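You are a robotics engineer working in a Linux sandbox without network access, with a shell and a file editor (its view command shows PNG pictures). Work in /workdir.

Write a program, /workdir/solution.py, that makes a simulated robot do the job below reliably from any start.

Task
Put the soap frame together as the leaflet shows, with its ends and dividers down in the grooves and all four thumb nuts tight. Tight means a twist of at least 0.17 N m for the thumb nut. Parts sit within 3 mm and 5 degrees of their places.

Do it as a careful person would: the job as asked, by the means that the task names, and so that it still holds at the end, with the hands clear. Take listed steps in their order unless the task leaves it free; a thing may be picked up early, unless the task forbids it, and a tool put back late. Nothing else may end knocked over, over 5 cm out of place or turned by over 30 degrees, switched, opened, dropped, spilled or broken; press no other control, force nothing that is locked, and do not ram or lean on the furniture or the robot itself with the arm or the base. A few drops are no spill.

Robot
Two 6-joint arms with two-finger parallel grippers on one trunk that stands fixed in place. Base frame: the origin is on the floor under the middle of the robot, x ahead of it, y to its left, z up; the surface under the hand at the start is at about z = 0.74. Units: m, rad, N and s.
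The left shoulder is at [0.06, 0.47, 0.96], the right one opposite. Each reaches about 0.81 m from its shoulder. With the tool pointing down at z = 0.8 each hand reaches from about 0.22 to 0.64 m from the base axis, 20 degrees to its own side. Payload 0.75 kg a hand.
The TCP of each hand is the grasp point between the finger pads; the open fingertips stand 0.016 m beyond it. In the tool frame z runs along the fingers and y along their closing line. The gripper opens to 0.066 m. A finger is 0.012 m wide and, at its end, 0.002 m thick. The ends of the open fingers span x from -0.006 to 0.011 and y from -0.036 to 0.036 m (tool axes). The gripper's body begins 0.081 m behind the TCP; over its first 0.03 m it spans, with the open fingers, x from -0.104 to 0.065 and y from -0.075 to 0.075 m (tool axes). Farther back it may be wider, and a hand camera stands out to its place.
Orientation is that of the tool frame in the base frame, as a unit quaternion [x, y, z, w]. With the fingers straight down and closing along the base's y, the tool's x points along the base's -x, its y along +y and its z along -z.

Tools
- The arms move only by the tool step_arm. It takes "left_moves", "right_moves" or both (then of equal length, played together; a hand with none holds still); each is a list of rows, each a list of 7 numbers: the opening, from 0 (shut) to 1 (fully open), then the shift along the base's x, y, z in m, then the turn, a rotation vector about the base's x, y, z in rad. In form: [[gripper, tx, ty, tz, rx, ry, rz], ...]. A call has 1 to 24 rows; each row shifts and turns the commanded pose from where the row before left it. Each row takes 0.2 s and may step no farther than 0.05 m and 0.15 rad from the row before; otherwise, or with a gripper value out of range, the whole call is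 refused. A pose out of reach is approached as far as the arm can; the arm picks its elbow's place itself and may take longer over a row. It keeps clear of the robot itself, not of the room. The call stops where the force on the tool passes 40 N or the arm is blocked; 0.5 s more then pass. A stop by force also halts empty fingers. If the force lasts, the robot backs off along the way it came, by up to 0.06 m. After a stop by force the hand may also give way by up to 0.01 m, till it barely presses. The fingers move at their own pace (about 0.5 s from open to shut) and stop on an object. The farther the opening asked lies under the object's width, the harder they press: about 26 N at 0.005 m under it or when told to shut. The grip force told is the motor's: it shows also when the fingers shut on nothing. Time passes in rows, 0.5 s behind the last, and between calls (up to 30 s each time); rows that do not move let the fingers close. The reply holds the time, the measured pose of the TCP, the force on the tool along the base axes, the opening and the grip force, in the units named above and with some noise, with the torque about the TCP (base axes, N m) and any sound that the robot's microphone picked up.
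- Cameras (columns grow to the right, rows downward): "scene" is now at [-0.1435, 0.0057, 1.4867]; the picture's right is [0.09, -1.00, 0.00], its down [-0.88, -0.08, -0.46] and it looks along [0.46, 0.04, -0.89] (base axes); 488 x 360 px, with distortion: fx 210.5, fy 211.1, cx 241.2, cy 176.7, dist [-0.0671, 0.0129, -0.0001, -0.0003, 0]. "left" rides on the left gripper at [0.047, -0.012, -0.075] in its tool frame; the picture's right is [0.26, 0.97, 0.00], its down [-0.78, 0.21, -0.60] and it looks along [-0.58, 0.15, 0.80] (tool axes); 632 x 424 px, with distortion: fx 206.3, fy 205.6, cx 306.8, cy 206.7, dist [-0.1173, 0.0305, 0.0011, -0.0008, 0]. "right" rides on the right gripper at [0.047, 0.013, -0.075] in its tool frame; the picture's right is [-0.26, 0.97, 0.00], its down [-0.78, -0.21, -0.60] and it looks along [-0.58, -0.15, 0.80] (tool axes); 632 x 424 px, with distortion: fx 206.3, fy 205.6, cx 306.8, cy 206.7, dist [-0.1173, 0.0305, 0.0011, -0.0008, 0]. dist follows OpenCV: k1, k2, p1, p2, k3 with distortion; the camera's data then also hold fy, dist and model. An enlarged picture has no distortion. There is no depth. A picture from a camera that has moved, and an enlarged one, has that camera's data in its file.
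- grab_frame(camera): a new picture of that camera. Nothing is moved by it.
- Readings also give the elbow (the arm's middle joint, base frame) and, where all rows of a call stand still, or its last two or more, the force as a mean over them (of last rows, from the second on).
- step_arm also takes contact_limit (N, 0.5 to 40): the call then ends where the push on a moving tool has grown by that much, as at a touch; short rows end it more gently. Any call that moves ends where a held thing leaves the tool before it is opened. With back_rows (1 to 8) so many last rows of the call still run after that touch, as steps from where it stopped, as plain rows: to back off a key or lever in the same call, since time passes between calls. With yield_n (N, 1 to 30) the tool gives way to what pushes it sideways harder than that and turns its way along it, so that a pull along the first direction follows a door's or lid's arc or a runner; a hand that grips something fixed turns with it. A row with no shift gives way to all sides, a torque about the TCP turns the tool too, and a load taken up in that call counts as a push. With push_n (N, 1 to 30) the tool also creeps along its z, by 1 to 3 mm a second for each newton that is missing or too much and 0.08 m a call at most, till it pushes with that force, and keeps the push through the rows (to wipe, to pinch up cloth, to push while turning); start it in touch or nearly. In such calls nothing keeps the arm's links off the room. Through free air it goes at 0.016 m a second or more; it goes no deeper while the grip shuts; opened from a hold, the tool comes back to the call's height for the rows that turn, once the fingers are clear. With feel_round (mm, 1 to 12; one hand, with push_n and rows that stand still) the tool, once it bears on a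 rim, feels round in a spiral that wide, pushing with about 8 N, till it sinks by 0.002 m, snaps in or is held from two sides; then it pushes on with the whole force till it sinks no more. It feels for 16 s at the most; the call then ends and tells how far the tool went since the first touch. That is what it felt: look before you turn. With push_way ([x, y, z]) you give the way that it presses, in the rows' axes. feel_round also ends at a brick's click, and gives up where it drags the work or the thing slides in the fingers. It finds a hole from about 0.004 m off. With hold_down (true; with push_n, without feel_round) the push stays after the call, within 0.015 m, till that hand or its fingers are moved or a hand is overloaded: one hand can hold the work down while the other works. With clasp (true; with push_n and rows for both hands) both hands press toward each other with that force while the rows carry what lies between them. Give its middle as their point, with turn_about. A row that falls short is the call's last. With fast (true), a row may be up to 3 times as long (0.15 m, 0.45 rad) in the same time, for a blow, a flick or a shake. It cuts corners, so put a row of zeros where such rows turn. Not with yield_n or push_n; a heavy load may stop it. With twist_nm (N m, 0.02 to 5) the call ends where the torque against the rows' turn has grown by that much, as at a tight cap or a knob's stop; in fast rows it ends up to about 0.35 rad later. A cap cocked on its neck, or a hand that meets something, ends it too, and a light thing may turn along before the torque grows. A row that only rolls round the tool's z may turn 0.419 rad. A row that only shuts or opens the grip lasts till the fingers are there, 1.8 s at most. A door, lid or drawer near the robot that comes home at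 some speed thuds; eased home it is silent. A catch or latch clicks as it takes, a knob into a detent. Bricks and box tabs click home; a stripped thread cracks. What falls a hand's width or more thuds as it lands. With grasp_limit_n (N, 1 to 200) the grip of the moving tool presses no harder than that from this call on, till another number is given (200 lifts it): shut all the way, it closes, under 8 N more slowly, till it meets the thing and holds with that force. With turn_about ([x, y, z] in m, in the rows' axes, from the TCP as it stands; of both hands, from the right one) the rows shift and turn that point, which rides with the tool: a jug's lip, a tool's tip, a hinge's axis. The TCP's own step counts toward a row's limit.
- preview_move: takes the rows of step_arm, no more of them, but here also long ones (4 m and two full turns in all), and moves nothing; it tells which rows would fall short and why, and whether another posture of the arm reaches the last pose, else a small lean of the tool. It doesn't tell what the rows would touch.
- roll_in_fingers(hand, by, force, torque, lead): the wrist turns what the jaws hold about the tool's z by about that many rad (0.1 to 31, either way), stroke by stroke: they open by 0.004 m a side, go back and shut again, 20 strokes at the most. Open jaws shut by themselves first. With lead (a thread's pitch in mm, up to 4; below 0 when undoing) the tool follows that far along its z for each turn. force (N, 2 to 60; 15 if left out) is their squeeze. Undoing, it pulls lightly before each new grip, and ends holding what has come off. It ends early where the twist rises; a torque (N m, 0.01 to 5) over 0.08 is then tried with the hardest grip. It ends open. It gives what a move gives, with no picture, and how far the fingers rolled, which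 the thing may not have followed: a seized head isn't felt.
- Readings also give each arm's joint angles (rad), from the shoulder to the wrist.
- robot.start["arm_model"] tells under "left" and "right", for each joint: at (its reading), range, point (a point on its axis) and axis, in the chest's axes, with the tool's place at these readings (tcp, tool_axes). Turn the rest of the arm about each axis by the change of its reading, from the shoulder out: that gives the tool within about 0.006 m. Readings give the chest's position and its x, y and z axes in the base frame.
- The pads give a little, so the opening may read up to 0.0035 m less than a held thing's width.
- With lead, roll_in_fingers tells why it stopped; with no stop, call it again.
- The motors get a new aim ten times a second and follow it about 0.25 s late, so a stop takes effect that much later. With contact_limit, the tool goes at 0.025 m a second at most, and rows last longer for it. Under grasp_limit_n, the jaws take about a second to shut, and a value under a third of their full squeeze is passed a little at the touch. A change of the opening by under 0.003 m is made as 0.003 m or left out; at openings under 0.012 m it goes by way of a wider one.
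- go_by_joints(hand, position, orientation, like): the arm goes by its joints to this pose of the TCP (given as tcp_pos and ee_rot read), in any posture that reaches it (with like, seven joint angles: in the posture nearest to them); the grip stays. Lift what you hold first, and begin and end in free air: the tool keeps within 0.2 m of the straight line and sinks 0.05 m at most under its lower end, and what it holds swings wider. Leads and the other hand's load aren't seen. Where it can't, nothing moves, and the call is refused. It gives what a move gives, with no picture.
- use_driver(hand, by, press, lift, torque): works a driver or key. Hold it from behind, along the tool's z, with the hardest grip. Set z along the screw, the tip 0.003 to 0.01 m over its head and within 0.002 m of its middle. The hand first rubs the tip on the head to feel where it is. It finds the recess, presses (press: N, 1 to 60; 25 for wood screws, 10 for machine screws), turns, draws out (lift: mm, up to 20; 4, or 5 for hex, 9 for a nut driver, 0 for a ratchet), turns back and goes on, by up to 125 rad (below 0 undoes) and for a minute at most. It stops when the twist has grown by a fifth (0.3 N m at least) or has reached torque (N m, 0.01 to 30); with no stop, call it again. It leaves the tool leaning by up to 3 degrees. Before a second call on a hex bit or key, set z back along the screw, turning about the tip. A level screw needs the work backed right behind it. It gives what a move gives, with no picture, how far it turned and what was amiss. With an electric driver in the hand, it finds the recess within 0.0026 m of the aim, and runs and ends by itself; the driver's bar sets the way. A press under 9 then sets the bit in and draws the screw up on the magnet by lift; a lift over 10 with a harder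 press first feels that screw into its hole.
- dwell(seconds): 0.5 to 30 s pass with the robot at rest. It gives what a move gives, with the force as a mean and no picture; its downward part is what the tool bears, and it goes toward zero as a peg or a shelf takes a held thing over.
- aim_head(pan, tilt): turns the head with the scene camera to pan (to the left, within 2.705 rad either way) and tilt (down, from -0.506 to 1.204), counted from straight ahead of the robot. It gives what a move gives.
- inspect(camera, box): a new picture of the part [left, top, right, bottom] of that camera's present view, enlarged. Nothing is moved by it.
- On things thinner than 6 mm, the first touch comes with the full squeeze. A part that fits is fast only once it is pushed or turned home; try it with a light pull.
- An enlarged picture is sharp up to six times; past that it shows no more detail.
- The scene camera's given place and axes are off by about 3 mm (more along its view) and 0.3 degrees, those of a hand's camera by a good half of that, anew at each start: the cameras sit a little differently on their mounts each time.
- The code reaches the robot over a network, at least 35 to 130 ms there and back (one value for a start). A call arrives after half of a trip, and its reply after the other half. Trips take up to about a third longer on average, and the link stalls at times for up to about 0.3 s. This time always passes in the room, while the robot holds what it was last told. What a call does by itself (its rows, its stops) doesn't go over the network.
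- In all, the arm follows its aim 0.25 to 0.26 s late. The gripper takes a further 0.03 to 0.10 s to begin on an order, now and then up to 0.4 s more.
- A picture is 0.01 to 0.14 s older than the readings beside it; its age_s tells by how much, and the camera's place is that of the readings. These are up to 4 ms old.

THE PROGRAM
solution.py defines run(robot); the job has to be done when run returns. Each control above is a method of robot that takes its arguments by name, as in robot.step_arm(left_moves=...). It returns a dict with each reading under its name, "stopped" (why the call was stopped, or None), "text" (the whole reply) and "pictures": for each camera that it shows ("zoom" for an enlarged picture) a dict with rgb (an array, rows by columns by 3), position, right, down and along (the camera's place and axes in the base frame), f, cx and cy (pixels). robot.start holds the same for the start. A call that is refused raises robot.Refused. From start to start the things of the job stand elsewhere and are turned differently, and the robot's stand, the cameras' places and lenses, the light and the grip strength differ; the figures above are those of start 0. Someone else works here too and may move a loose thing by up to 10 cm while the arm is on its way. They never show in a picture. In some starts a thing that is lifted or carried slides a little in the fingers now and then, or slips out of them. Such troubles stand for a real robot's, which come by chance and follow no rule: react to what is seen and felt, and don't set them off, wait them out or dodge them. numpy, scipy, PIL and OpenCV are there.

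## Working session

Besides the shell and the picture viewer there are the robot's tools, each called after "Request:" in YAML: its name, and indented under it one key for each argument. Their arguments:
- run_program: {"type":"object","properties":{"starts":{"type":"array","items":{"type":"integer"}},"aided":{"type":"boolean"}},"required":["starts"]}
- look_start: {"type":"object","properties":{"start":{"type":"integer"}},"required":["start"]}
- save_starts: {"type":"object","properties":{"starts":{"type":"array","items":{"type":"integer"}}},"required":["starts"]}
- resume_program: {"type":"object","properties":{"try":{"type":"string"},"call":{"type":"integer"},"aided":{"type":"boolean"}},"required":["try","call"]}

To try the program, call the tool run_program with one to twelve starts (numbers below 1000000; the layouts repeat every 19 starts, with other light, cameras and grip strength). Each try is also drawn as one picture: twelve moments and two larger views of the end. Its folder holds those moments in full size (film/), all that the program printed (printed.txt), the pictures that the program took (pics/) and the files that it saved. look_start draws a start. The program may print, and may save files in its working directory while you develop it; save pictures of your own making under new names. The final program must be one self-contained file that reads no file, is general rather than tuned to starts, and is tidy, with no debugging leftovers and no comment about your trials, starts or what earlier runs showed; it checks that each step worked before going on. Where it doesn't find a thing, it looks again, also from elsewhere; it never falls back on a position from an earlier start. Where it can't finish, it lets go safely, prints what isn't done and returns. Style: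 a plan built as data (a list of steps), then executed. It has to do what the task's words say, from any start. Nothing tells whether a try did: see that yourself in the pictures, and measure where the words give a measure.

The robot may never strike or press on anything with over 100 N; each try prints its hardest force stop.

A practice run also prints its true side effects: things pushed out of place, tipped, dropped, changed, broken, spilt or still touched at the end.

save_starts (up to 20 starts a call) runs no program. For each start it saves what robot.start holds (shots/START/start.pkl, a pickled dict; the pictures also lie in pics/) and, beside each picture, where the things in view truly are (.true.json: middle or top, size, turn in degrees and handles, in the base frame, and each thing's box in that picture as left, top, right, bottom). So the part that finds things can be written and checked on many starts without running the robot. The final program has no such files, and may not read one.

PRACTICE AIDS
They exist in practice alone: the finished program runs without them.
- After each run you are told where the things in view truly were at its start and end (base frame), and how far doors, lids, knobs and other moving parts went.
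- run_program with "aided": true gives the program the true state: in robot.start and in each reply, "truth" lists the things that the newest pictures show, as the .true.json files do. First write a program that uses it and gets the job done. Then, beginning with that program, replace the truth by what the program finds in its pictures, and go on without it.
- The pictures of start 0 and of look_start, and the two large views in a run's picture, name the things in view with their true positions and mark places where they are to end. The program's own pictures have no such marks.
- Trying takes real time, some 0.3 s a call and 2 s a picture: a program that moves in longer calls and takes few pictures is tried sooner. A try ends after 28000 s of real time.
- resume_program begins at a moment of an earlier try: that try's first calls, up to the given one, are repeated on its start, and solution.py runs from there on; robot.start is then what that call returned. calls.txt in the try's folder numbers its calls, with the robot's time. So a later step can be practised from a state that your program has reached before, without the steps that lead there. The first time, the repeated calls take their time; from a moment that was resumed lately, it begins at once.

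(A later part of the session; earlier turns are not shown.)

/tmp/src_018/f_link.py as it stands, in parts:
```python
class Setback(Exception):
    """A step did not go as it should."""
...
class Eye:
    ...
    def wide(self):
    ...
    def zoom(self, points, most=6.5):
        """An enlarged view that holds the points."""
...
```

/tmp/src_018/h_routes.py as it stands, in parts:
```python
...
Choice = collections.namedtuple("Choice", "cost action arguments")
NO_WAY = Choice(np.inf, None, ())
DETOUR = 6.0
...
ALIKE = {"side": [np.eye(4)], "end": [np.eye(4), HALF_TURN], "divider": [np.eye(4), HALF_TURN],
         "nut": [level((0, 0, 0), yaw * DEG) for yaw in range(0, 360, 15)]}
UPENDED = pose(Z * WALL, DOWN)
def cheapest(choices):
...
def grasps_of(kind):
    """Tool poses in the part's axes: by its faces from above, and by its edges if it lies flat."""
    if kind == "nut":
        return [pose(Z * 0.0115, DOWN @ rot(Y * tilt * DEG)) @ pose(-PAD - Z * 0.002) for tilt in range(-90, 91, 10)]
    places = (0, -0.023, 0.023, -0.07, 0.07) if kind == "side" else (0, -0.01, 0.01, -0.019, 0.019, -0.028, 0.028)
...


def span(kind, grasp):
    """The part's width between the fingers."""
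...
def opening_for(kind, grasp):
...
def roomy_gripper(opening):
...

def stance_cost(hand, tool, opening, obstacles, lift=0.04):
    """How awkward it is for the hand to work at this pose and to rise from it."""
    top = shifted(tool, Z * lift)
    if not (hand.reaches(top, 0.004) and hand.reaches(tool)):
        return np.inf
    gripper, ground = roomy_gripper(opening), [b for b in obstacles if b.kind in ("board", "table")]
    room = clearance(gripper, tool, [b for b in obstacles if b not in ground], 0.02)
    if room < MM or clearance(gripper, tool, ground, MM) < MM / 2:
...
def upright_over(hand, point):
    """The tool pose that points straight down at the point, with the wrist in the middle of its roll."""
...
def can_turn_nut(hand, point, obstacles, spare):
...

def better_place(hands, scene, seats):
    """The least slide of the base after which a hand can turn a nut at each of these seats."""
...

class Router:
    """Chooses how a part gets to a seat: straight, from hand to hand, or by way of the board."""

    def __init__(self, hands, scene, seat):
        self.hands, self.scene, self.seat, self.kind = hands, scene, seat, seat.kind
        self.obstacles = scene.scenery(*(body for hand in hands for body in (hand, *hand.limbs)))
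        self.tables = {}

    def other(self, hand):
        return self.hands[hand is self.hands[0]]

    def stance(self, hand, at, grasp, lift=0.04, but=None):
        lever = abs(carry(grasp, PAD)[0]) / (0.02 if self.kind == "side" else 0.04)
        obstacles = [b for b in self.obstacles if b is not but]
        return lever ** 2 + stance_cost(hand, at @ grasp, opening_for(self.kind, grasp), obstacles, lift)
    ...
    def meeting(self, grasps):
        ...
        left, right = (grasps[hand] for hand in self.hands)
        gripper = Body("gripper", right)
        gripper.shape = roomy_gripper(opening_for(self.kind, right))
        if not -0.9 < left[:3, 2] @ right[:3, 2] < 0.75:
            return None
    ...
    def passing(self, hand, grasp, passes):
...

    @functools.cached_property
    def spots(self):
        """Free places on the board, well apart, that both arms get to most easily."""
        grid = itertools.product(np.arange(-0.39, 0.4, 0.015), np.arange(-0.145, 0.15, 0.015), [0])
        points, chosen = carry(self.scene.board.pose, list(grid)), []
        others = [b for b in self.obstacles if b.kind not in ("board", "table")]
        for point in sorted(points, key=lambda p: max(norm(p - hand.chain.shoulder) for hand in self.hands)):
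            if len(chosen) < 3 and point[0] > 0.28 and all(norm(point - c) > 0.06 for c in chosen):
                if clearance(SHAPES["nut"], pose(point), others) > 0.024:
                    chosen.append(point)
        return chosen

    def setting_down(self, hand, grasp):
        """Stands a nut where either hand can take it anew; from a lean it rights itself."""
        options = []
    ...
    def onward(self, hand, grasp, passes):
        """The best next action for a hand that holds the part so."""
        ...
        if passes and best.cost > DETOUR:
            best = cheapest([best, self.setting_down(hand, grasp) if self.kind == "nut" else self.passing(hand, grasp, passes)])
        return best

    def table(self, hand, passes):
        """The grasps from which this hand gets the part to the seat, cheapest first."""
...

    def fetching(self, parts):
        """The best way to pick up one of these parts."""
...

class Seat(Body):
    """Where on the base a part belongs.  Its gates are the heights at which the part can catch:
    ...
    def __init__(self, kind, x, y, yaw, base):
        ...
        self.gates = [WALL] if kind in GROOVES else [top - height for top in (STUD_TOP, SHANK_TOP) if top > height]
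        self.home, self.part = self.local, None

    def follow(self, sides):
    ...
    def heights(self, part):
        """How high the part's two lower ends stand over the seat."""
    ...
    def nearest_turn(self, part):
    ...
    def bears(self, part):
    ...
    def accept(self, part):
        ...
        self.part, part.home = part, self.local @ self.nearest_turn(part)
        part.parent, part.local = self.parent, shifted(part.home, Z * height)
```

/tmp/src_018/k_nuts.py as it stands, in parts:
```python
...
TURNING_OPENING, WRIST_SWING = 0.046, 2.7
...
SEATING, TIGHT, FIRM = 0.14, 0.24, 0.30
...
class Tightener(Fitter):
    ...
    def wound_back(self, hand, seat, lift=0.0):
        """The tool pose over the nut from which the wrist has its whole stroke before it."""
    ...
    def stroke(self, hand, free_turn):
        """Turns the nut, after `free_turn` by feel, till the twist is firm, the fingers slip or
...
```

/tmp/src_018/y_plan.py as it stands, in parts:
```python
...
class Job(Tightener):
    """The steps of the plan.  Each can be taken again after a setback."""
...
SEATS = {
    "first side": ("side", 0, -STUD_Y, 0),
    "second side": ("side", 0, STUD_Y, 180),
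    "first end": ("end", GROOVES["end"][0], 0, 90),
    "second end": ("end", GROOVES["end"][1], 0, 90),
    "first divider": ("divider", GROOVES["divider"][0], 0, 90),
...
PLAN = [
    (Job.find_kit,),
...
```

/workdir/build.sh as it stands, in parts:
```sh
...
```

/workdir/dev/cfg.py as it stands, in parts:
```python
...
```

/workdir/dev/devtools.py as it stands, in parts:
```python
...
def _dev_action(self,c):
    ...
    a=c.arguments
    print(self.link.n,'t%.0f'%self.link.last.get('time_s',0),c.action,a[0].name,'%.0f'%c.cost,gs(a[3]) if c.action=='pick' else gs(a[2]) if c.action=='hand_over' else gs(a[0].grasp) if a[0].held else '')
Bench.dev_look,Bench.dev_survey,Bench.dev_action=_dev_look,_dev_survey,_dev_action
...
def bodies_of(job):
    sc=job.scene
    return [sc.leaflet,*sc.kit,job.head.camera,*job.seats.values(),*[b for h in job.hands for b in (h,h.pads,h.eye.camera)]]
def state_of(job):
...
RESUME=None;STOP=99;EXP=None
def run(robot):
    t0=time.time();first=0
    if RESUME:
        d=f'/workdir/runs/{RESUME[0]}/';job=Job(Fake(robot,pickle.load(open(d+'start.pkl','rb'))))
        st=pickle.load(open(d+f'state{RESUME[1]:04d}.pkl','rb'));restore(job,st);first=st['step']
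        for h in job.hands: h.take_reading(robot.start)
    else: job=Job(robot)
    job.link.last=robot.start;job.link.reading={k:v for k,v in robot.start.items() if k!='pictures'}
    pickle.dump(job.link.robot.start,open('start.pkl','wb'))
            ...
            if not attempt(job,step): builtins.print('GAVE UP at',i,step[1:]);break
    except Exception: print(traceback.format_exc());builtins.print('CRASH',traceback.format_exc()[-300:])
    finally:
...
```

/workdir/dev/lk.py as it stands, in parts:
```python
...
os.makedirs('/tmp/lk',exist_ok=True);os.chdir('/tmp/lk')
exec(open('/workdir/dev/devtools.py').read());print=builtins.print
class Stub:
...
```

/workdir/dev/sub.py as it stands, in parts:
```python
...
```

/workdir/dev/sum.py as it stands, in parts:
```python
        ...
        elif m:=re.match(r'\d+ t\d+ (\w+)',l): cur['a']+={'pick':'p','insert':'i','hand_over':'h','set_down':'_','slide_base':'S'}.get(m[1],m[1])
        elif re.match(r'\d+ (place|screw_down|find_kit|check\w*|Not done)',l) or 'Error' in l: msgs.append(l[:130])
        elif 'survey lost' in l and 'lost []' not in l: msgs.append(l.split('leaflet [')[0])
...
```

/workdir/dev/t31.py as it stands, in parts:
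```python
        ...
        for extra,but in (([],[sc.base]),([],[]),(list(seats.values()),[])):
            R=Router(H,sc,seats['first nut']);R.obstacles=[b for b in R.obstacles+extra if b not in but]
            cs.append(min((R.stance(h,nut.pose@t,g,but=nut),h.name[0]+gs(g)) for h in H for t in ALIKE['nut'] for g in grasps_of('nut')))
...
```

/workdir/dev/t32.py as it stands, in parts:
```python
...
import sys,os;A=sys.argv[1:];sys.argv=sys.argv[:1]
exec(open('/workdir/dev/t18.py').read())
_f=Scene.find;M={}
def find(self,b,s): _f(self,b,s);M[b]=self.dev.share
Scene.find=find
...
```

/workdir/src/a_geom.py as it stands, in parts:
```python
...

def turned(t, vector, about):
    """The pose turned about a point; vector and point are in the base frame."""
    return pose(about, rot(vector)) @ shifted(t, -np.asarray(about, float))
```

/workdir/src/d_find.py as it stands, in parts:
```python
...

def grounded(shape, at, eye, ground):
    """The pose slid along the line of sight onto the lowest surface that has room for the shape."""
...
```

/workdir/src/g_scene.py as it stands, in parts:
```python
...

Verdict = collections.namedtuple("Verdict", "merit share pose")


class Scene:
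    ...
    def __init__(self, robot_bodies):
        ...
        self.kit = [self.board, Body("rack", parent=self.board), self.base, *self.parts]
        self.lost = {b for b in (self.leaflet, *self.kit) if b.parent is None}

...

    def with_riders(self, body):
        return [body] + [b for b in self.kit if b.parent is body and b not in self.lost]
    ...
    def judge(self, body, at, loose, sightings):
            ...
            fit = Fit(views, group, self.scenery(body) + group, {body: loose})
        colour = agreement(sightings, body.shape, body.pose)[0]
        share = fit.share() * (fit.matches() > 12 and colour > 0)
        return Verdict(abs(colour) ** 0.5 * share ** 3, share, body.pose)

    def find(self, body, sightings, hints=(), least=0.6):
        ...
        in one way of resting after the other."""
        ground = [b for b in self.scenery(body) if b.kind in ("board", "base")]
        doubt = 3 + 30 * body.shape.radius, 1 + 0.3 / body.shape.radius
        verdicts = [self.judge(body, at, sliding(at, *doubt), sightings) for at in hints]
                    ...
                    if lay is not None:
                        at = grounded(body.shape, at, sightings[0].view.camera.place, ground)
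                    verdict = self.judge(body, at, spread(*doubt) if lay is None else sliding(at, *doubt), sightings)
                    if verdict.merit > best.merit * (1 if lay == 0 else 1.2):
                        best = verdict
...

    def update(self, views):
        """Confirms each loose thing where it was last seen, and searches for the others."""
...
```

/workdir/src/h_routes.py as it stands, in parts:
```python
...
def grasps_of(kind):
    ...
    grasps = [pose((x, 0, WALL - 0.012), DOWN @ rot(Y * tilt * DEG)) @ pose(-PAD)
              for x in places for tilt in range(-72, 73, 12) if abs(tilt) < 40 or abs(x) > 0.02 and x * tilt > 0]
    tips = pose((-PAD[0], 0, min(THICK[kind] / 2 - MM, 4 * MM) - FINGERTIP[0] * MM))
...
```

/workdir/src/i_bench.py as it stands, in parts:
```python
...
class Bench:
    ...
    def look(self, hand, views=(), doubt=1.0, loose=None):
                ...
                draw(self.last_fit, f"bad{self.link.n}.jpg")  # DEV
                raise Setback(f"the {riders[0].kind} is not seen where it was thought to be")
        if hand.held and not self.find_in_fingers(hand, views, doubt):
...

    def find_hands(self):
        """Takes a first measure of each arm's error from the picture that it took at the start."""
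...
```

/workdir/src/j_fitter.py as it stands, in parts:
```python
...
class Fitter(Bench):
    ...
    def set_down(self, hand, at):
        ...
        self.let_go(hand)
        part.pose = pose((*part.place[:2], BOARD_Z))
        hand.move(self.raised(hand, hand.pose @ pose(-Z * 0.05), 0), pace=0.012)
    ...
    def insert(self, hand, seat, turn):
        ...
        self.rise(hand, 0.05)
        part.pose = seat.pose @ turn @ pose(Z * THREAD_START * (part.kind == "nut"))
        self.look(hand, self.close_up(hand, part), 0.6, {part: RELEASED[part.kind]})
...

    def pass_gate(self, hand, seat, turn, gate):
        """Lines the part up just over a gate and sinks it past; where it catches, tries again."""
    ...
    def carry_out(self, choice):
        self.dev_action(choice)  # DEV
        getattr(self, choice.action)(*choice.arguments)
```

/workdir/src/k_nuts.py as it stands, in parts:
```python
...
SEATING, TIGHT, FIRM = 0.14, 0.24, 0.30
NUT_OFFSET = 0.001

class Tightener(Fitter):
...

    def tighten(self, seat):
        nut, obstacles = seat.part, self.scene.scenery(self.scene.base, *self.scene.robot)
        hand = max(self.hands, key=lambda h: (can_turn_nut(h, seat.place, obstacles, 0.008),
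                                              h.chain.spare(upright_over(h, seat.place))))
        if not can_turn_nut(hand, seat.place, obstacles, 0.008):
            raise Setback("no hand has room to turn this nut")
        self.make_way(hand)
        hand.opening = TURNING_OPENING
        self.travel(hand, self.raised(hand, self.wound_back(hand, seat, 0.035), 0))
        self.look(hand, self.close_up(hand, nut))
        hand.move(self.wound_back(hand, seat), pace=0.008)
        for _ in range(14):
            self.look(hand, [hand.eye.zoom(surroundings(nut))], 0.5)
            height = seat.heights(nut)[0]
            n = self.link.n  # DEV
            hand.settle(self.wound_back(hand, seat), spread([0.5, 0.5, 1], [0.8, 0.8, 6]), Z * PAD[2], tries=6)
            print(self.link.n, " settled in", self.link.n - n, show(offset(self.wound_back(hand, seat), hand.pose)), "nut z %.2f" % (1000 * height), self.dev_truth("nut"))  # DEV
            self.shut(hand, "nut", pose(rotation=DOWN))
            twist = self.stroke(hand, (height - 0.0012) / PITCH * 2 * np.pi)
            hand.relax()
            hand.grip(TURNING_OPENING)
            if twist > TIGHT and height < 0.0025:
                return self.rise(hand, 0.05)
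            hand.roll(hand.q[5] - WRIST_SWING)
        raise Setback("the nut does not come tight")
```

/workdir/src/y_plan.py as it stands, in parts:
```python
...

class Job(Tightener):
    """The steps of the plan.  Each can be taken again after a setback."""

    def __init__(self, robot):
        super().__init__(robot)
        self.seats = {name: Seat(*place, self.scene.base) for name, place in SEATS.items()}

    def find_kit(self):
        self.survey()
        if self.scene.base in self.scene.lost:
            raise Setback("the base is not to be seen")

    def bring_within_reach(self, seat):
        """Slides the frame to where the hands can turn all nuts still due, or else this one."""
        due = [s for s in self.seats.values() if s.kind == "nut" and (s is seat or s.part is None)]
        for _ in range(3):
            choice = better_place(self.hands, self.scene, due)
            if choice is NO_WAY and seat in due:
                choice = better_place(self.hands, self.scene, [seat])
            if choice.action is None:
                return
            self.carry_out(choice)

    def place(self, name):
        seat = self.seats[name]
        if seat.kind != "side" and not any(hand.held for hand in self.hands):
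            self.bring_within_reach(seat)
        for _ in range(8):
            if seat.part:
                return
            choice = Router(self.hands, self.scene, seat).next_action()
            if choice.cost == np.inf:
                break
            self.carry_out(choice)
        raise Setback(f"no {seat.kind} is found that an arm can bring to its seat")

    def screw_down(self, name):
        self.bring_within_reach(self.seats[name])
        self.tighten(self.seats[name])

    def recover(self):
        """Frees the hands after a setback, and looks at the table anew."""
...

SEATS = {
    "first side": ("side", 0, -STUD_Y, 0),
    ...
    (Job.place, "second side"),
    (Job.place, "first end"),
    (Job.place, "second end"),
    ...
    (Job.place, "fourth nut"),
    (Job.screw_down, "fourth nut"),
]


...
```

```bash
cd /workdir && export OMP_NUM_THREADS=1; python3 - <<'E'
exec(open('/workdir/dev/sub.py').read())
# ---- scene
sub('g','''        self.lost = {b for b in (self.leaflet''','''        self.seats = {name: Seat(*place, self.base) for name, place in SEATS.items()}
        self.lost = {b for b in (self.leaflet''')
sub('g','''    def with_riders(self, body):''','''    def obstacles(self, *but):
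        """What stands up from the table and the board, apart from the arms."""
        return [b for b in self.scenery(*self.robot, *but) if b.kind not in GROUND]

    def loose(self, kind):
        return [b for b in self.things(self.base, *self.robot) if b.kind == kind]

    def board_points(self, pitch):
        grid = itertools.product(np.arange(-0.39, 0.4, pitch), np.arange(-0.145, 0.15, pitch), [0])
        return carry(self.board.pose, list(grid))

    def with_riders(self, body):''')
sub('g','''"merit share pose")
''','''"merit share pose")
GROUND = ("table", "board")
''')
sub('g','''        colour = agreement(sightings, body.shape, body.pose)[0]
        share = fit.share() * (fit.matches() > 12 and colour > 0)
''','''        colour = max(agreement(sightings, b.shape, b.pose)[0] for b in group if b.kind in (body.kind, "side"))
        middle = carry(body.pose, [body.shape.bulk.mean(0)])
        vacant = all(b.shape.distance(carry(inv(b.pose), middle), MM) > 0 for b in self.things(body))
        share = fit.share() * (fit.matches() > 12 and colour > 0 and vacant)
''')
between('g','    def update(self, views):',None,'''    def hints(self, body, sightings):
        """Where colour alone would not find a lost thing: a part in its seat, the base under the sides."""
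        if body is not self.base:
            return [seat.landing for seat in self.seats.values() if seat.kind == body.kind and not seat.part]
        sides = [b for b in self.with_riders(body) if b.kind == "side"]
        poses = np.array([nudged(body.pose, slide) for slide in slides(0.12, 0.01, 40, 5)])
        scores = sum(agreement(sightings, side.shape, poses @ side.local) for side in sides)
        return poses[np.argsort(-scores)[:6]] if sides else []

    def search(self, views):
        """Searches the views for all that is lost."""
        missing = [b for b in (self.base, *self.parts) if b in self.lost]
        sightings = [Sighting(view, self.scenery()) for view in views if missing]
        for body in missing:
            self.find(body, sightings, self.hints(body, sightings))

    def lose(self, body):
        for seat in self.seats.values():
            if seat.part is body:
                seat.vacate()
        body.attach(None)
        self.lost.add(body)

    def update(self, views):
        """Confirms each thing where it was last seen, and searches for the others."""
        for body in (self.base, *self.parts):
            if body in self.things(*self.robot):
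                seated = body.home is not None
                amount = PLAY[body.kind] if seated else sliding(body.pose, 3, 1.5)
                fit = Fit(views, self.with_riders(body), self.scenery(), {body: amount})
                if fit.share() < (0.45 if seated else 0.65) and fit.count() > 8:
                    fit.undo()
                    self.lose(body)
        self.search(views)


''')
sub('a','''def turned(t, vector, about):
    """The pose turned about a point; vector and point are in the base frame."""
    return pose(about, rot(vector)) @ shifted(t, -np.asarray(about, float))
''','''def slides(shift, shift_pitch, degrees, degree_pitch):
    """A grid of steps on a level surface, the least first."""
    shifts = np.arange(-shift, shift + MM, shift_pitch)
    steps = itertools.product(shifts, shifts, [0], [0], [0], np.arange(-degrees, degrees + 1, degree_pitch) * DEG)
    return sorted(map(np.array, steps), key=lambda step: norm(step * (1, 1, 0, 0, 0, 0.15)))
''')
# ---- routes
sub('h','''        return [pose(Z * 0.0115, DOWN @ rot(Y * tilt * DEG)) @ pose(-PAD - Z * 0.002) for tilt in range(-90, 91, 10)]''',
'''        return [pose(Z * 0.0115, DOWN @ rot(Y * tilt * DEG)) @ pose(-PAD - Z * 0.002) for tilt in range(-180, 180, 10)]''')
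sub('h','''    if not (hand.reaches(top, 0.004) and hand.reaches(tool)):''','''    if not (tool[2, 2] < 0.1 and hand.reaches(top, 0.004) and hand.reaches(tool)):''')
sub('h','''if b.kind in ("board", "table")]
    room''','''if b.kind in GROUND]
    room''')
between('h','def better_place','class Router','''def free_place(hand, scene, reserved=()):
    """The action that stands what the hand holds on the board, well clear of all else."""
    part, others, options = hand.held, [*scene.obstacles(), *reserved], []
    for point, turn in itertools.product(scene.board_points(0.04), ALIKE["nut"][::3]):
        at = pose(point) @ turn
        room = clearance(part.shape, at, others, 0.08)
        if room > 0.005:
            cost = stance_cost(hand, at @ hand.grasp, opening_for(part.kind, hand.grasp), [scene.board, *others])
            options.append(Choice(cost + (0.06 / room) ** 2 + 4 * norm(point - part.place), "set_down", (hand, at)))
    return cheapest(options)


class Siting:
    """Chooses where to slide the frame, so that the hands get at its nuts and it is clear of
    the `wanted` bodies."""

    def __init__(self, hands, scene, wanted=()):
        self.hands, self.scene, self.base, self.wanted = hands, scene, scene.base, wanted
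        self.around, self.frame = scene.obstacles(scene.base), scene.with_riders(scene.base)

    def serves(self, at, seats, spare):
        moved = at @ inv(self.base.pose)
        return (all(any(can_turn_nut(hand, carry(moved, seat.place), self.around, spare) for hand in self.hands) for seat in seats)
                and all(clearance(b.shape, moved @ b.pose, self.wanted) > spare / 2 for b in self.frame))

    def gripping(self, goal):
        """The best grip on a side by which to draw the frame to the goal."""
        options, sides = [], [b for b in self.frame if b.kind == "side"]
        for hand, side, grasp in itertools.product(self.hands, sides, grasps_of("side")):
            if grasp[2, 2] < -0.8 and not hand.held:
                cost = stance_cost(hand, side.pose @ grasp, 0.04, self.around + [b for b in self.frame if b is not side])
                cost += stance_cost(hand, goal @ side.local @ grasp, 0.04, self.around) + (carry(grasp, PAD)[0] / 0.02) ** 2
                options.append(Choice(cost, "slide_base", (hand, side, grasp, goal)))
        return cheapest(options)

    def next_action(self, seats, spare):
        """The least slide that serves; if loose nuts bar every such slide, the move of one of them."""
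        base, nuts, clearing = self.base, self.scene.loose("nut"), NO_WAY
        for slide in slides(0.2, 0.02, 60, 10) if self.gripping(base.pose).cost < np.inf else ():
            way = [Body("base", nudged(base.pose, slide * share)) for share in (1, 0.75, 0.5, 0.25)]
            corners = carry(inv(self.scene.board.pose) @ way[0].pose, base.shape.corners)
            if (abs(corners) > BOARD / 2 + 0.01)[:, :2].any() or not self.serves(way[0].pose, seats, spare):
                continue
            barring = [b for b in self.around
                       if clearance(b.shape, b.pose, way, 0.01) < clearance(b.shape, b.pose, [base], 0.007) - MM]
            if not barring and (choice := self.gripping(way[0].pose)).cost < np.inf:
                return choice
            if barring and clearing is NO_WAY and set(barring) <= set(nuts):
                clearing = Choice(DETOUR, "move_aside", (barring[0], way))
        return clearing


''')
between('h','    def __init__(self, hands, scene, seat):','    def other','''    def __init__(self, hands, scene, seat):
        self.hands, self.scene, self.seat, self.kind = hands, scene, seat, seat.kind
        self.obstacles, self.tables = scene.scenery(*scene.robot), {}

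''')
sub('h','lift=0.04, but=None):','lift=0.04, but=()):')
sub('h','if b is not but]','if b not in but]')
between('h','    @functools.cached_property','    def setting_down','''    @functools.cached_property
    def spots(self):
        """Free places on the board, near both arms, from which a nut can go straight to the seat."""
        tried, chosen, others = [], [], self.scene.obstacles()
        ways = [(hand, turn, grasp) for hand in self.hands for _, grasp in self.table(hand, 0)[:7] for turn in ALIKE["nut"][::2]]
        for point in sorted(self.scene.board_points(0.015), key=lambda p: max(norm(p - h.chain.shoulder) for h in self.hands)):
            if len(chosen) < 3 and point[0] > 0.28 and all(norm(point - p) > 0.05 for p in tried):
                if clearance(SHAPES["nut"], pose(point), others) > 0.024:
                    tried.append(point)
                    if any(self.stance(hand, pose(point) @ turn, grasp) < DETOUR for hand, turn, grasp in ways):
                        chosen.append(point)
        return chosen

''')
sub('h','''            best = cheapest([best, self.setting_down(hand, grasp) if self.kind == "nut" else self.passing(hand, grasp, passes)])
''','''            by_board = self.kind == "nut" and passes == 1
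            best = cheapest([best, self.setting_down(hand, grasp) if by_board else self.passing(hand, grasp, passes)])
''')
between('h','    def fetching(self, parts):','class Seat','''    def picks(self, parts, ignored=()):
        """The ways to pick up one of these parts, easiest first."""
        picks = []
        for part, hand, grasp in itertools.product(parts, self.hands, grasps_of(self.kind)):
            turns = ALIKE[self.kind]
            if self.kind != "nut" and part.pose[2, 2] < 0.7:
                turns = turns + [UPENDED @ turn for turn in turns]
            picks.append(cheapest(Choice(self.stance(hand, part.pose @ turn, grasp, but=(part, *ignored)),
                                         "pick", (hand, part, turn, grasp)) for turn in turns))
        return sorted((pick for pick in picks if pick.cost < np.inf), key=lambda pick: pick.cost)

    def fetching(self, parts, ignored=()):
        """The way to pick up one of these parts that leads on best."""
        best, picks = NO_WAY, self.picks(parts, ignored)
        for passes, (cost, action, (hand, part, turn, grasp)) in itertools.product(range(3), picks):
            if cost + passes * (DETOUR + 1) < best.cost and (passes < 2 or best is NO_WAY):
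                best = cheapest([best, Choice(cost + self.onward(hand, grasp, passes).cost, action, (hand, part, turn, grasp))])
        return best

    def next_action(self):
        """Goes on with a part that is held; else fetches one, first any that has fallen on the frame."""
        for hand in (h for h in self.hands if h.held):
            best = self.onward(hand, hand.grasp, 1)
            return best if best.cost < np.inf else self.onward(hand, hand.grasp, 2)
        parts, base = self.scene.loose(self.kind), self.scene.base
        best = self.fetching([p for p in parts if (abs(carry(inv(base.pose), p.place)) < BASE / 2)[:2].all()])
        if best is NO_WAY:
            best = self.fetching(parts)
            if best.cost > 4 * DETOUR and (unbarred := self.fetching(parts, self.scene.with_riders(base))).cost < best.cost - 2 * DETOUR:
                return Choice(unbarred.cost, "make_room", unbarred.arguments)
        return best


''')
sub('h','''        self.home, self.part = self.local, None
''','''        self.home, self.part, self.tight = self.local, None, False

    @property
    def landing(self):
        """Where the part comes to rest by its own weight."""
        return self.pose @ pose(Z * THREAD_START * (self.kind == "nut"))
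''')
open('/workdir/src/h_routes.py','a').write('''    def vacate(self):
        self.part.attach(None)
        self.part.home, self.part, self.tight = None, None, False


''')
sub('h','''Z * height)


    def vacate''','''Z * height)

    def vacate''')
sub('h','''        gripper = Body("gripper", right)
        gripper.shape = roomy_gripper(opening_for(self.kind, right))
''','''        gripper = open_gripper(self.kind, np.eye(4), right)
''')
sub('h','''def stance_cost(''','''def open_gripper(kind, at, grasp):
    """The room that the gripper takes up as it comes for a part at this pose."""
    gripper = Body("gripper", at @ grasp)
    gripper.shape = roomy_gripper(opening_for(kind, grasp))
    return gripper


def stance_cost(''')
# ---- bench
sub('i','''                raise Setback(f"the {riders[0].kind} is not seen where''','''                if frame in scene.parts:
                    scene.lose(frame)
                    scene.search(views)
                raise Setback(f"the {riders[0].kind} is not seen where''')
sub('i','''    def find_hands(self):''','''    def hover(self, hand, point):
        """Brings the hand upright to the point, or as near as it reaches."""
        self.make_way(hand)
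        self.travel(hand, self.raised(hand, upright_over(hand, point), 0))

    def search_by_hand(self):
        """Looks for what is lost from over the table, where less is hidden than from the head."""
        for hand, (x, y) in itertools.product(self.hands, ((0.46, 0.15), (0.27, 0.2), (0.42, 0.45))):
            if self.scene.lost - {self.scene.leaflet}:
                self.hover(hand, (x, y * np.sign(hand.chain.shoulder[1]), 0.96))
                with contextlib.suppress(Setback):
                    self.look(hand, (), 2)
                self.scene.search([hand.eye.wide()])

    def find_hands(self):''')
# ---- fitter
between('j','''        part.pose = seat.pose @ turn @ pose(Z * THREAD''','    def pass_gate','''        part.pose = seat.landing @ turn
        self.confirm(hand, seat, part)

    def confirm(self, hand, seat, part):
        self.look(hand, self.close_up(hand, part), 0.6, {part: RELEASED[part.kind]})
        print(self.link.n, " left at", show(offset(seat.pose @ seat.nearest_turn(part), part.pose)))  # DEV
        if not seat.bears(part):
            raise Setback(f"the {part.kind} is not down in its seat")
        seat.accept(part)

''')
sub('j','''        part.pose = pose((*part.place[:2], BOARD_Z))''','''        part.pose = level((*part.place[:2], BOARD_Z), yaw_of(part.pose))''')
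sub('j','''        self.dev_action(choice)  # DEV
''','''        if choice.cost == np.inf:
            raise Setback("the arms find no way to do it")
        self.dev_action(choice)  # DEV
''')
between('y','class Job','    def recover','''class Job(Tightener):
    """The steps of the plan.  Each does only what is still due, so it can be taken again."""

    def find_kit(self):
        self.survey()
        self.search_by_hand()
        if self.scene.base in self.scene.lost:
            raise Setback("the base is not to be seen")

    def bring_within_reach(self, seats=None, spare=0.022, wanted=()):
        """Unless the hands can turn the nuts at these seats, slides the frame to where they can,
        and if possible all nuts still due."""
        due = [seat for seat in self.scene.seats.values() if seat.kind == "nut" and not seat.tight]
        seats = due if seats is None else seats
        for _ in range(4):
            siting = Siting(self.hands, self.scene, wanted)
            if siting.serves(self.scene.base.pose, seats, spare):
                return
            choice = siting.next_action(due, spare + 0.015)
            if choice is NO_WAY:
                choice = siting.next_action(seats, spare + 0.005)
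            if choice is NO_WAY:
                return
            self.carry_out(choice)

    def make_room(self, hand, part, turn, grasp):
        """Slides the frame out of the way of a hand that is to pick up a part."""
        self.bring_within_reach([], wanted=[open_gripper(part.kind, part.pose @ turn, grasp)])
        if not any(other.held for other in self.hands):
            self.carry_out(Router(self.hands, self.scene, self.seat).fetching([part]))

    def move_aside(self, nut, reserved):
        pick = cheapest(Router(self.hands, self.scene, self.scene.seats["first nut"]).picks([nut]))
        self.carry_out(pick)
        self.carry_out(free_place(pick.arguments[0], self.scene, reserved))

    def place(self, name):
        seat = self.seat = self.scene.seats[name]
        for _ in range(8):
            if seat.part:
                return
            holder = next((hand for hand in self.hands if hand.held), None)
            if self.scene.base in self.scene.lost or not (holder or self.scene.loose(seat.kind)):
                self.find_kit()
            fallen_in = [part for part in self.scene.loose(seat.kind) if seat.bears(part)]
            if holder and (fallen_in or holder.held.kind != seat.kind):
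                self.carry_out(free_place(holder, self.scene))
            elif fallen_in:
                hand = min(self.hands, key=lambda h: norm(seat.place - h.chain.shoulder))
                self.hover(hand, seat.place + Z * (fallen_in[0].shape.high[2] + 0.06))
                self.confirm(hand, seat, fallen_in[0])
            elif (choice := Router(self.hands, self.scene, seat).next_action()).cost < np.inf:
                self.carry_out(choice)
            else:
                self.bring_within_reach(spare=0.04)
                break
        raise Setback(f"no {seat.kind} is found that an arm can bring to its seat")

    def screw_down(self, name):
        seat = self.scene.seats[name]
        if not seat.tight:
            self.place(name)
            self.bring_within_reach([seat], 0.012)
            self.tighten(seat)

''')
sub('/workdir/dev/devtools.py','job.seats','job.scene.seats')
sub('/workdir/dev/devtools.py',"c.action,a[0].name,'%.0f'%c.cost,","c.action,getattr(a[0],'name',''),'%.0f'%c.cost,'' if c.action=='move_aside' else ")
sub('/workdir/dev/t32.py','def find(self,b,s): _f(self,b,s)','def find(self,b,*a,**k): _f(self,b,*a,**k)')
E
cat > dev/t33.py <<'E'
# the plan with ideal actions
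import sys,os;A=sys.argv[1:];sys.argv=sys.argv[:1]
exec(open('/workdir/dev/t18.py').read())
class Ideal(Job):
    def __init__(s,k):
        s.link,s.scene=world(k);s.hands=s.link.hands;s.o=''
        s.scene.robot=[b for h in s.hands for b in (h,*h.limbs)]
    def dev_action(s,c):
        if c.action=='pick': s.o+=f"{c.cost:.0f}{c.arguments[0].name[0].upper()}{gs(c.arguments[3])}"
        if c.action in('make_room','move_aside'): s.o+=c.action.upper()
    def pick(s,h,p,t,g): p.attach(None);p.pose=p.pose@t;h.pose=p.pose@g;h.take(p)
    def hand_over(s,h,t,g,at): p=h.held;h.drop();t.pose=p.pose@g;t.take(p);s.o+='>'
    def set_down(s,h,at): p=h.held;h.drop();p.pose=pose(at[:3,3]);s.o+='_'
    def insert(s,h,seat,turn): p=h.held;h.drop();p.pose=seat.pose;seat.accept(p)
    def slide_base(s,h,side,g,goal): s.o+=f"S{h.name[0]}{gs(g)}{show(gap(s.scene.base.pose,goal))[[0,1,5]].round()}";s.scene.base.pose=goal
    def tighten(s,seat):
        seat.tight=True
        if not any(can_turn_nut(h,seat.place,s.scene.obstacles(s.scene.base),0.008) for h in s.hands): s.o+='CANT'
for k in map(int,A):
    j=Ideal(k);t0=time.time()
    for f,*a in PLAN[1:]:
        if f.__name__.startswith('check'): continue
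        if f is Job.place: j.o+=' '+a[0].split()[1][0]+':'
        for i in range(2):
            try: f(j,*a);break
            except Setback as e: j.o+='!'+str(e)[:8]
    print(k,j.o.replace('(-28,-48)','c').replace('(0,0)','').replace('-0,','').replace('(0,','('),'%.0fs'%(time.time()-t0),flush=True)
E
python3 - <<'E'
exec(open('/workdir/dev/sub.py').read())
sub('y','''    (Job.place, "first end"),''','''    (Job.bring_within_reach,),
    (Job.place, "first end"),''')
E
(python3 dev/t32.py 0 1 2 3 4 5 6 7 8 | grep mm; python3 dev/t33.py 0 1 2 3 4 5 6 7 8) > /tmp/o1 2>&1 & python3 dev/t32.py 9 10 11 12 13 14 15 16 17 18 | grep mm; python3 dev/t33.py 9 10 11 12 13 14 15 16 17 18 | tr -s ' '; wait; cat /tmp/o1 | tr -s ' '
```

```text
10 s100 s100 n98 n100 n98 n94[4mm t0/16] [] 10s
12 s99 s89 n97 n99 n90[3mm t0/14] n87 [] 9s
9 s:1L s:2LSl[ -1. 122. 20.] e:10L(-10,-24) e:16Rc> d:12Rc> d:12Rc> d:12Rc> n:7L(-1,-40) n:4R(1,20) n:14R(-10)_2L n:10R(1,40) 21s
10 s:1L s:4L(-12) e:1L e:1L d:2L(12) d:12Rc> d:12Rc> n:2L(-10) n:5R(1,30) n:15R(-1,-20)_2L(-10) n:16L(1,30) 15s
11 s:1L s:1LSl[-18. -22. 0.] e:13Rc> e:1R d:12Rc> d:4R(-10,24) d:2R(12) n:2L(1,20) n:2R(-10) n:18R(-10)> n:2R(10) 19s
12 s:1L s:1L e:1L e:1L d:2L(12) d:12Rc> d:13Rc> n:3L(-1,-20) n:3L(-1,-20) n:4R(-1,-30) n:16R(-1,-30)_2L(-10) 12s
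13 s:1L s:1LSl[-10. 39. 10.] e:5L(10,-24) e:8R(19,-36) d:12Rc> d:12Rc> d:12Rc> n:6L(-1,-40) n:2R(10) n:14R_2L n:5R(1,30) 17s
14 s:3L(24) s:1LSl[-4. 40. 50.] e:1R e:Sl[ 0. -0. 10.]!no end i!no end i d:2R d:12Rc> d:13R(-28,-60)> n:1R n:11R(-2,-50) n:1R n:12R(-2,-50) 28s
15 s:1L s:4L(24)Sl[-78. 82. -20.] e:12Rc> e:!no end i!no end i d:12Rc> d:12Rc> d:12Rc> n:2L(-10) n:3L(-1,-20) n:13R(10)_1L n:4R(-1,-20) 22s
16 s:1L s:2LSl[-18. 8. -10.] e:1L e:3L(12) d:12Rc> d:13Rc> d:13Rc> n:2L(-10) n:4R(-1,-30) n:14R(-10)_2L(10) n:4R(-1,-30) 15s
17 s:1L s:1LSl[-7. 44. 10.] e:2L e:4L(-10,24) d:13Rc> d:13R(28,36)> d:13Rc> n:1L n:14R(-10)_1L n:14R(-10)_2L n:16R(-1,-30)_1L 22s
18 s:1L s:2L(12)Sl[-5. 40. 40.] e:13Rc> e:2R(12) d:12Rc> d:12Rc> d:13R(-28,-60)> n:14R(-10)_2L n:2R(-10) n:14R(-10)_2L n:3R(-1,-20) 27s
1 s99 s98 n100 n98 n91 n95[1mm t90/90] [] 11s
3 s98 s99 n98 n96 n98 n98[10mm t51/53] [] 10s
5 s93 s97 n100 n91 n90 n86[18mm t62/54] [] 13s
0 s:1L s:1LSl[-43. 73. 10.] e:2L e:3L(12) d:12Rc> d:12Rc> d:13R(28,36)> n:2L(10) n:13R_1L n:13R_1L n:15R(-1,-20)_1L 29s
1 s:4L(24) s:2L(12)MOVE_ASIDE1L_Sl[-33. 117. 50.] e:13Rc> e:13Rc> d:12Rc> d:13Rc> d:14Rc> n:1L n:14R(-10)_2L n:5R(1,30) n:20R(-2,-50)_2L 35s
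2 s:1L s:1LSl[-21. 39. -10.] e:2L(12) e:13Rc> d:12Rc> d:13Rc> d:13Rc> n:3L(-1,-20) n:4R(1,30) n:13R_1L n:4R(-1,-30) 17s
3 s:1L s:1L e:1L e:2L d:3L(-10,24) d:13Rc> d:13Rc> n:1L n:6R(2,50) n:14R(-10)_2L(-10) n:MAKE_ROOMSl(23,0)[-40. -0. -10.]6L(-1,-40) 16s
4 s:1L s:1L e:2L(12) e:16L(-28,-24)>> d:12Rc> d:12Rc> d:14R(28,36)> n:1L n:3R(-1,-20) n:6L(-1,-40) n:3R(-1,-20) 12s
5 s:1L(12) s:3L(12) e:12Rc> e:1R d:12Rc> d:4R(24) d:2R(12) n:6R(-1,-40) n:2R(10) n:14R_1L n:MAKE_ROOMSl(-23,0)[-40. 20. -10.]5R(-1,-30) 16s
6 s:1L s:1LSl[-21. 39. -10.] e:2L(12) e:6L(-24) d:12Rc> d:12Rc> d:13Rc> n:1L n:3L(-1,-20) n:13R(10)_1L n:7R(-1,-40) 17s
7 s:1L s:2L e:1L e:2L(-10,12) d:12Rc> d:12Rc> d:13R(28,36)> n:2L n:2L(-10) n:15R(1,20)_2L n:4R(-1,-30) 18s
8 s:1L s:2LSl[-1. 20. 10.] e:1L e:2L(-12) d:4R(-24) d:7R(-10,36) d:12Rc> n:2R(-10) n:2L n:3L(-1,-20) n:9R(1,40) 16s
```

```bash
cd /workdir && export OMP_NUM_THREADS=1; python3 - <<'E'
exec(open('/workdir/dev/sub.py').read())
between('d','def grounded',None,'''def grounded(shape, at, eye, ground, askew=False):
    """The pose slid along the line of sight to the lowest place that has room for the shape: on
    one of the level surfaces, or, if it lies askew, at any height near its own."""
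    sight, lowest = at[:3, 3] - eye, carry(at, shape.corners)[:, 2].min()
    levels = np.maximum(lowest + np.arange(-20, 20) * MM, TABLE_Z) if askew else (TABLE_Z, BOARD_Z, BOARD_Z + BASE[2])
    poses = (shifted(at, sight / sight[2] * (z - lowest)) for z in levels)
    return next((there for there in poses if clearance(shape, there, ground) > (-MM if askew else -2.5 * MM)), at)


''')
sub('g','''                        at = grounded(body.shape, at, sightings[0].view.camera.place, ground)
                    verdict = self.judge(body, at, spread(*doubt) if lay is None else sliding(at, *doubt), sightings)
''','''                        at = grounded(body.shape, at, eye, ground)
                    verdict = self.judge(body, at, spread(*doubt) if lay is None else sliding(at, *doubt), sightings)
                    if lay is None and verdict.merit > best.merit:
                        verdict = verdict._replace(pose=grounded(body.shape, verdict.pose, eye, self.things(), askew=True))
''')
sub('g','''        ground = [b for b in self.scenery(body) if b.kind in ("board", "base")]
''','''        eye, ground = sightings[0].view.camera.place, [b for b in self.things() if b.kind in ("board", "base")]
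''')
E
python3 dev/t32.py 3 5; cat > /tmp/q.py <<'E'
import sys;sys.argv=['a']
exec(open('/workdir/dev/t33.py').read())
for k in (15,14):
    j=Ideal(k)
    for f,*a in PLAN[1:5]: f(j,*a)
    sc=j.scene;R=Router(j.hands,sc,sc.seats['second end']);p=sc.loose('end')[0]
    print(k,p.place*1000,sc.base.place*1000,yaw_of(sc.base.pose)/DEG,R.seat.place*1000,[n.place[:2]*1000 for n in sc.loose('nut')])
    for ig in ([],sc.with_riders(sc.base),sc.loose('nut'),sc.loose('nut')+sc.with_riders(sc.base)):
        print('  ',[f"{c.cost:.0f}{c.arguments[0].name[0]}{gs(c.arguments[3])}" for c in R.picks([p],ig) if abs(c.arguments[3][2,0])>0.5 and carry(c.arguments[3],PAD)[0]**2>4e-4])
    print([len(R.table(h,0)) for h in j.hands])
E
python3 /tmp/q.py | sed 's/array//g'
```

```text
3 s98 s99 n96 n98 n96 n98[11mm t49/53] [] 10s
5 s93 s97 n100 n90 n90 n94[3mm t58/54] [] 13s
15 [345.44 -96.95 749.  ] [445.62 190.35 749.  ] -111.60026044465747 [411.02 102.95 769.  ] [([ 526.05, -120.  ]), ([394.76, -43.08]), ([321.87, 138.32]), ([ 264.75, -279.5 ])]
   ['2r(-28,36)', '3r(28,-36)', '3r(-28,-36)', '3r(28,36)']
   ['2r(-28,36)', '3r(28,-36)', '3r(-28,-36)', '3r(28,36)']
   ['2r(-28,36)', '3r(28,-36)', '3r(-28,-36)', '3r(28,36)']
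   ['2r(-28,36)', '3r(28,-36)', '3r(-28,-36)', '3r(28,36)']
[24, 0]
14 [ 347.12 -125.41  749.  ] [389.82  43.29 749.  ] 55.15562594938661 [443.52 120.44 769.  ] [([ 537.62, -192.64]), ([ 436.07, -137.87]), ([ 384.64, -387.84]), ([ 517.2 , -353.48])]
   ['3r(28,36)', '3r(-28,-36)']
   ['2r(-28,36)', '3r(28,-36)', '3r(28,36)', '3r(-28,-36)']
   ['3r(28,36)', '3r(-28,-36)']
   ['2r(-28,36)', '3r(28,-36)', '3r(28,36)', '3r(-28,-36)']
[18, 0]
```

```bash
cd /workdir && export OMP_NUM_THREADS=1; python3 - <<'E'
exec(open('/workdir/dev/sub.py').read())
sub('h','''for x in places for tilt in range(-72, 73, 12) if abs(tilt) < 40 or''','''for x in places for tilt in (*range(-72, 73, 12), -42, -30, 30, 42) if abs(tilt) < 45 or''')
E
cat >> /tmp/q.py <<'E'
    h=j.hands[1]
    for g in grasps_of('end'):
        if gs(g) in('(-28,-48)','(28,48)','(-28,-42)'):
            for t in ALIKE['end']:
                T=p.pose@t@g
                print(gs(g),h.reaches(T),h.joints_at(T),[b.kind for b in R.obstacles if b is not p and clearance(roomy_gripper(0.031),T,[b])<MM])
    print([gs(g) for c,g in R.table(j.hands[0],0)])
E
python3 dev/t33.py 14 15 > /tmp/o1 & python3 /tmp/q.py | grep -v "^   "| sed 's/array//g' | tr -d "'"; wait; cat /tmp/o1
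```

```text
15 [345.44 -96.95 749.  ] [445.62 190.35 749.  ] -111.60026044465747 [411.02 102.95 769.  ] [([ 526.05, -120.  ]), ([394.76, -43.08]), ([321.87, 138.32]), ([ 264.75, -279.5 ])]
[30, 0]
(-28,-48) True [ 1.3   0.57  1.94 -1.26  0.85  2.29] [trunk]
(-28,-48) False [ 0.67  1.23  0.55  0.54  2.01 -2.4 ] []
(-28,-42) True [ 1.26  0.54  1.93 -1.12  0.79  2.14] []
(-28,-42) False [ 0.69  1.12  0.74  0.46  1.86 -2.45] []
(28,48) False [0.67 1.28 0.47 0.55 2.04 0.76] []
(28,48) True [ 1.31  0.58  1.95 -1.26  0.85 -0.83] [trunk]
[(0,0), (-10,0), (-10,12), (0,-12), (10,-12), (10,0), (0,12), (-19,12), (-10,-12), (10,-24), (19,-12), (-10,24), (10,12), (19,-24), (-19,0), (-19,24), (0,-24), (19,-30), (10,-30), (0,24), (-19,30), (-10,30), (19,-36), (19,0), (-10,-24), (0,-30), (-19,36), (10,-36), (-19,-12), (0,30)]
14 [ 347.12 -125.41  749.  ] [389.82  43.29 749.  ] 55.15562594938661 [443.52 120.44 769.  ] [([ 537.62, -192.64]), ([ 436.07, -137.87]), ([ 384.64, -387.84]), ([ 517.2 , -353.48])]
[24, 0]
(-28,-48) True [ 1.27  0.52  2.06 -1.33  0.82  2.36] [trunk]
(-28,-48) False [ 0.64  1.13  0.77  0.49  1.93 -2.5 ] []
(-28,-42) True [ 1.23  0.48  2.04 -1.19  0.75  2.2 ] []
(-28,-42) True [ 0.65  1.03  0.91  0.43  1.8  -2.52] []
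(28,48) False [0.63 1.16 0.72 0.49 1.95 0.65] []
(28,48) True [ 1.28  0.53  2.06 -1.34  0.82 -0.76] [trunk]
[(0,0), (-10,0), (0,-12), (10,-12), (-10,12), (10,0), (0,12), (-10,-12), (-19,12), (10,-24), (19,-12), (-19,0), (19,-24), (0,-24), (10,12), (19,-30), (10,-30), (-19,30), (-10,30), (19,0), (-10,-24), (0,-30), (-19,-12), (0,30)]
14  s:3L(24) s:1LSl[-4. 40. 50.] e:1R e:18R(28,42)> d:2R d:12R(28,42)> d:12R(28,42)> n:1R n:11R(-2,-50) n:1R n:11R(-2,-50) 27s
15  s:1L s:4L(24)Sl[-78.  82. -20.] e:12Rc> e:64R(-28,-42)> d:12Rc> d:12Rc> d:12Rc> n:2L(-10) n:3L(-1,-20) n:13R(10)_1L n:4R(-1,-20) 27s
```

```bash
cd /workdir && export OMP_NUM_THREADS=1; python3 - <<'E'
exec(open('/workdir/dev/sub.py').read())
sub('h','self.table(hand, 0)[:7]','self.table(hand, 0)[:10]')
sub('h','grasp) < DETOUR for hand, turn, grasp in ways','grasp) < 2 * DETOUR for hand, turn, grasp in ways')
between('k','    def tighten(self, seat):',None,'''    def tighten(self, seat):
        nut, base = seat.part, self.scene.base
        able = [hand for hand in self.hands if can_turn_nut(hand, seat.place, self.scene.obstacles(base), 0.008)]
        if not able:
            raise Setback("no hand has room to turn this nut")
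        hand = max(able, key=lambda h: h.chain.spare(upright_over(h, seat.place)))
        self.make_way(hand)
        hand.opening = TURNING_OPENING
        self.travel(hand, self.raised(hand, self.wound_back(hand, seat, 0.035), 0))
        self.look(hand, self.close_up(hand, nut))
        hand.move(self.wound_back(hand, seat), pace=0.008)
        for count in range(14):
            frame_view = [self.head.zoom(surroundings(base))] if count % 2 else []
            fit = self.look(hand, [hand.eye.zoom(surroundings(nut)), *frame_view], 0.5)
            if fit.share(nut) < 0.4:
                self.scene.lose(nut)
                raise Setback("the nut is no longer seen on its stud")
            if not can_turn_nut(hand, seat.place, self.scene.obstacles(base), 0.005):
                raise Setback("the frame has crept out of reach")
            height = seat.heights(nut)[0]
            n = self.link.n  # DEV
            hand.settle(self.wound_back(hand, seat), spread([0.5, 0.5, 1], [0.8, 0.8, 6]), Z * PAD[2], tries=6)
            print(self.link.n, " settled in", self.link.n - n, show(offset(self.wound_back(hand, seat), hand.pose)), "nut z %.2f sh %.2f" % (1000 * height, fit.share(nut)), self.dev_truth("nut"))  # DEV
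            self.shut(hand, "nut", pose(rotation=DOWN))
            hold = inv(hand.pose) @ nut.pose
            hand.sink(BEARING_DOWN)
            twist = self.stroke(hand, (height - 0.0012) / PITCH * 2 * np.pi)
            if (hand.pose @ hold)[2, 3] > nut.place[2] + 0.003 and height > THREAD_START - 0.002:
                seat.vacate()
                nut.pose = hand.pose @ hold
                hand.take(nut)
                raise Setback("the nut has ridden up instead of taking the thread")
            hand.relax()
            hand.grip(TURNING_OPENING)
            if twist > TIGHT and height < 0.0025:
                seat.tight = True
                self.rise(hand, 0.05)
                return self.look(hand, [hand.eye.zoom(surroundings(nut)), self.head.zoom(surroundings(base))])
            hand.roll(hand.q[5] - WRIST_SWING)
        raise Setback("the nut does not come tight")


''')
sub('k','NUT_OFFSET = 0.001','NUT_OFFSET, BEARING_DOWN = 0.001, 0.002')
between('y','    def recover(self):','SEATS = {','''    def check_frame(self):
        self.survey()
        if self.undone():
            raise Setback("the frame is not complete")

    def undone(self):
        return [f"the {name} is not {'tight' if seat.part else 'in its seat'}" for name, seat in self.scene.seats.items()
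                if not (seat.tight if seat.kind == "nut" else seat.part)]

    def free_hands(self):
        """Notes what has slipped out of the fingers, lets go of the frame and backs off."""
        for hand in self.hands:
            if hand.held and hand.width < max(span(hand.held.kind, hand.grasp) - 0.004, 0.0012):
                self.scene.lose(hand.held)
                hand.drop()
            if not hand.held and hand.opening == 0:
                hand.grip(min(hand.width + 0.022, FULL_OPENING))
        for hand in sorted(self.hands, key=lambda h: bool(h.held)):
            if norm(self.hands[0].place - self.hands[1].place) < 0.15:
                hand.move(self.raised(hand, hand.pose @ pose(-Z * 0.06), 0))
            elif hand.place[2] < 0.93:
                self.rise(hand, 0.09)

    def recover(self):
        self.free_hands()
        self.survey()

    def stand_clear(self):
        """Puts down whatever is still held, and takes the hands away."""
        self.free_hands()
        for hand in self.hands:
            if hand.held:
                self.carry_out(free_place(hand, self.scene))
        self.park(*self.hands)


''')
sub('y','''    (Job.screw_down, "fourth nut"),
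''','''    (Job.screw_down, "fourth nut"),
    (Job.survey,),
''')
between('y','    def check_frame','    def undone','')
open('/workdir/src/z_run.py','w').write('''def run(robot):
    job = Job(robot)
    for _ in range(2):
        if not all(attempt(job, step) for step in PLAN) or not job.undone():
            break
    attempt(job, (Job.stand_clear,), tries=3)
    print("Not done: " + "; ".join(job.undone()) if job.undone() else "The soap frame is together and its nuts are tight.")
''')
sub('/workdir/dev/devtools.py',"""    except Exception:""","""        if STOP>50: attempt(job,(Job.stand_clear,),tries=3);builtins.print(job.undone())
    except Exception:""")
sub('/workdir/dev/sum.py',"(place|screw_down|","(place|bring\\w*|survey |stand_clear|screw_down|")
sub('/workdir/dev/sum.py',"survey |","survey :|")
E
sed -i "s/startswith('check')/startswith('survey')/" dev/t33.py; python3 dev/t33.py 11; ./build.sh dev/cfg.py
```

```text
11  s:1L s:1LSl[-18. -22.   0.] e:13Rc> e:1R d:11R(28,42)> d:4R(-10,24) d:2R(12) n:2L(1,20) n:2R(-10) n:49R(-2,-50)_9L(-1,-40) n:2R(10) 24s
```

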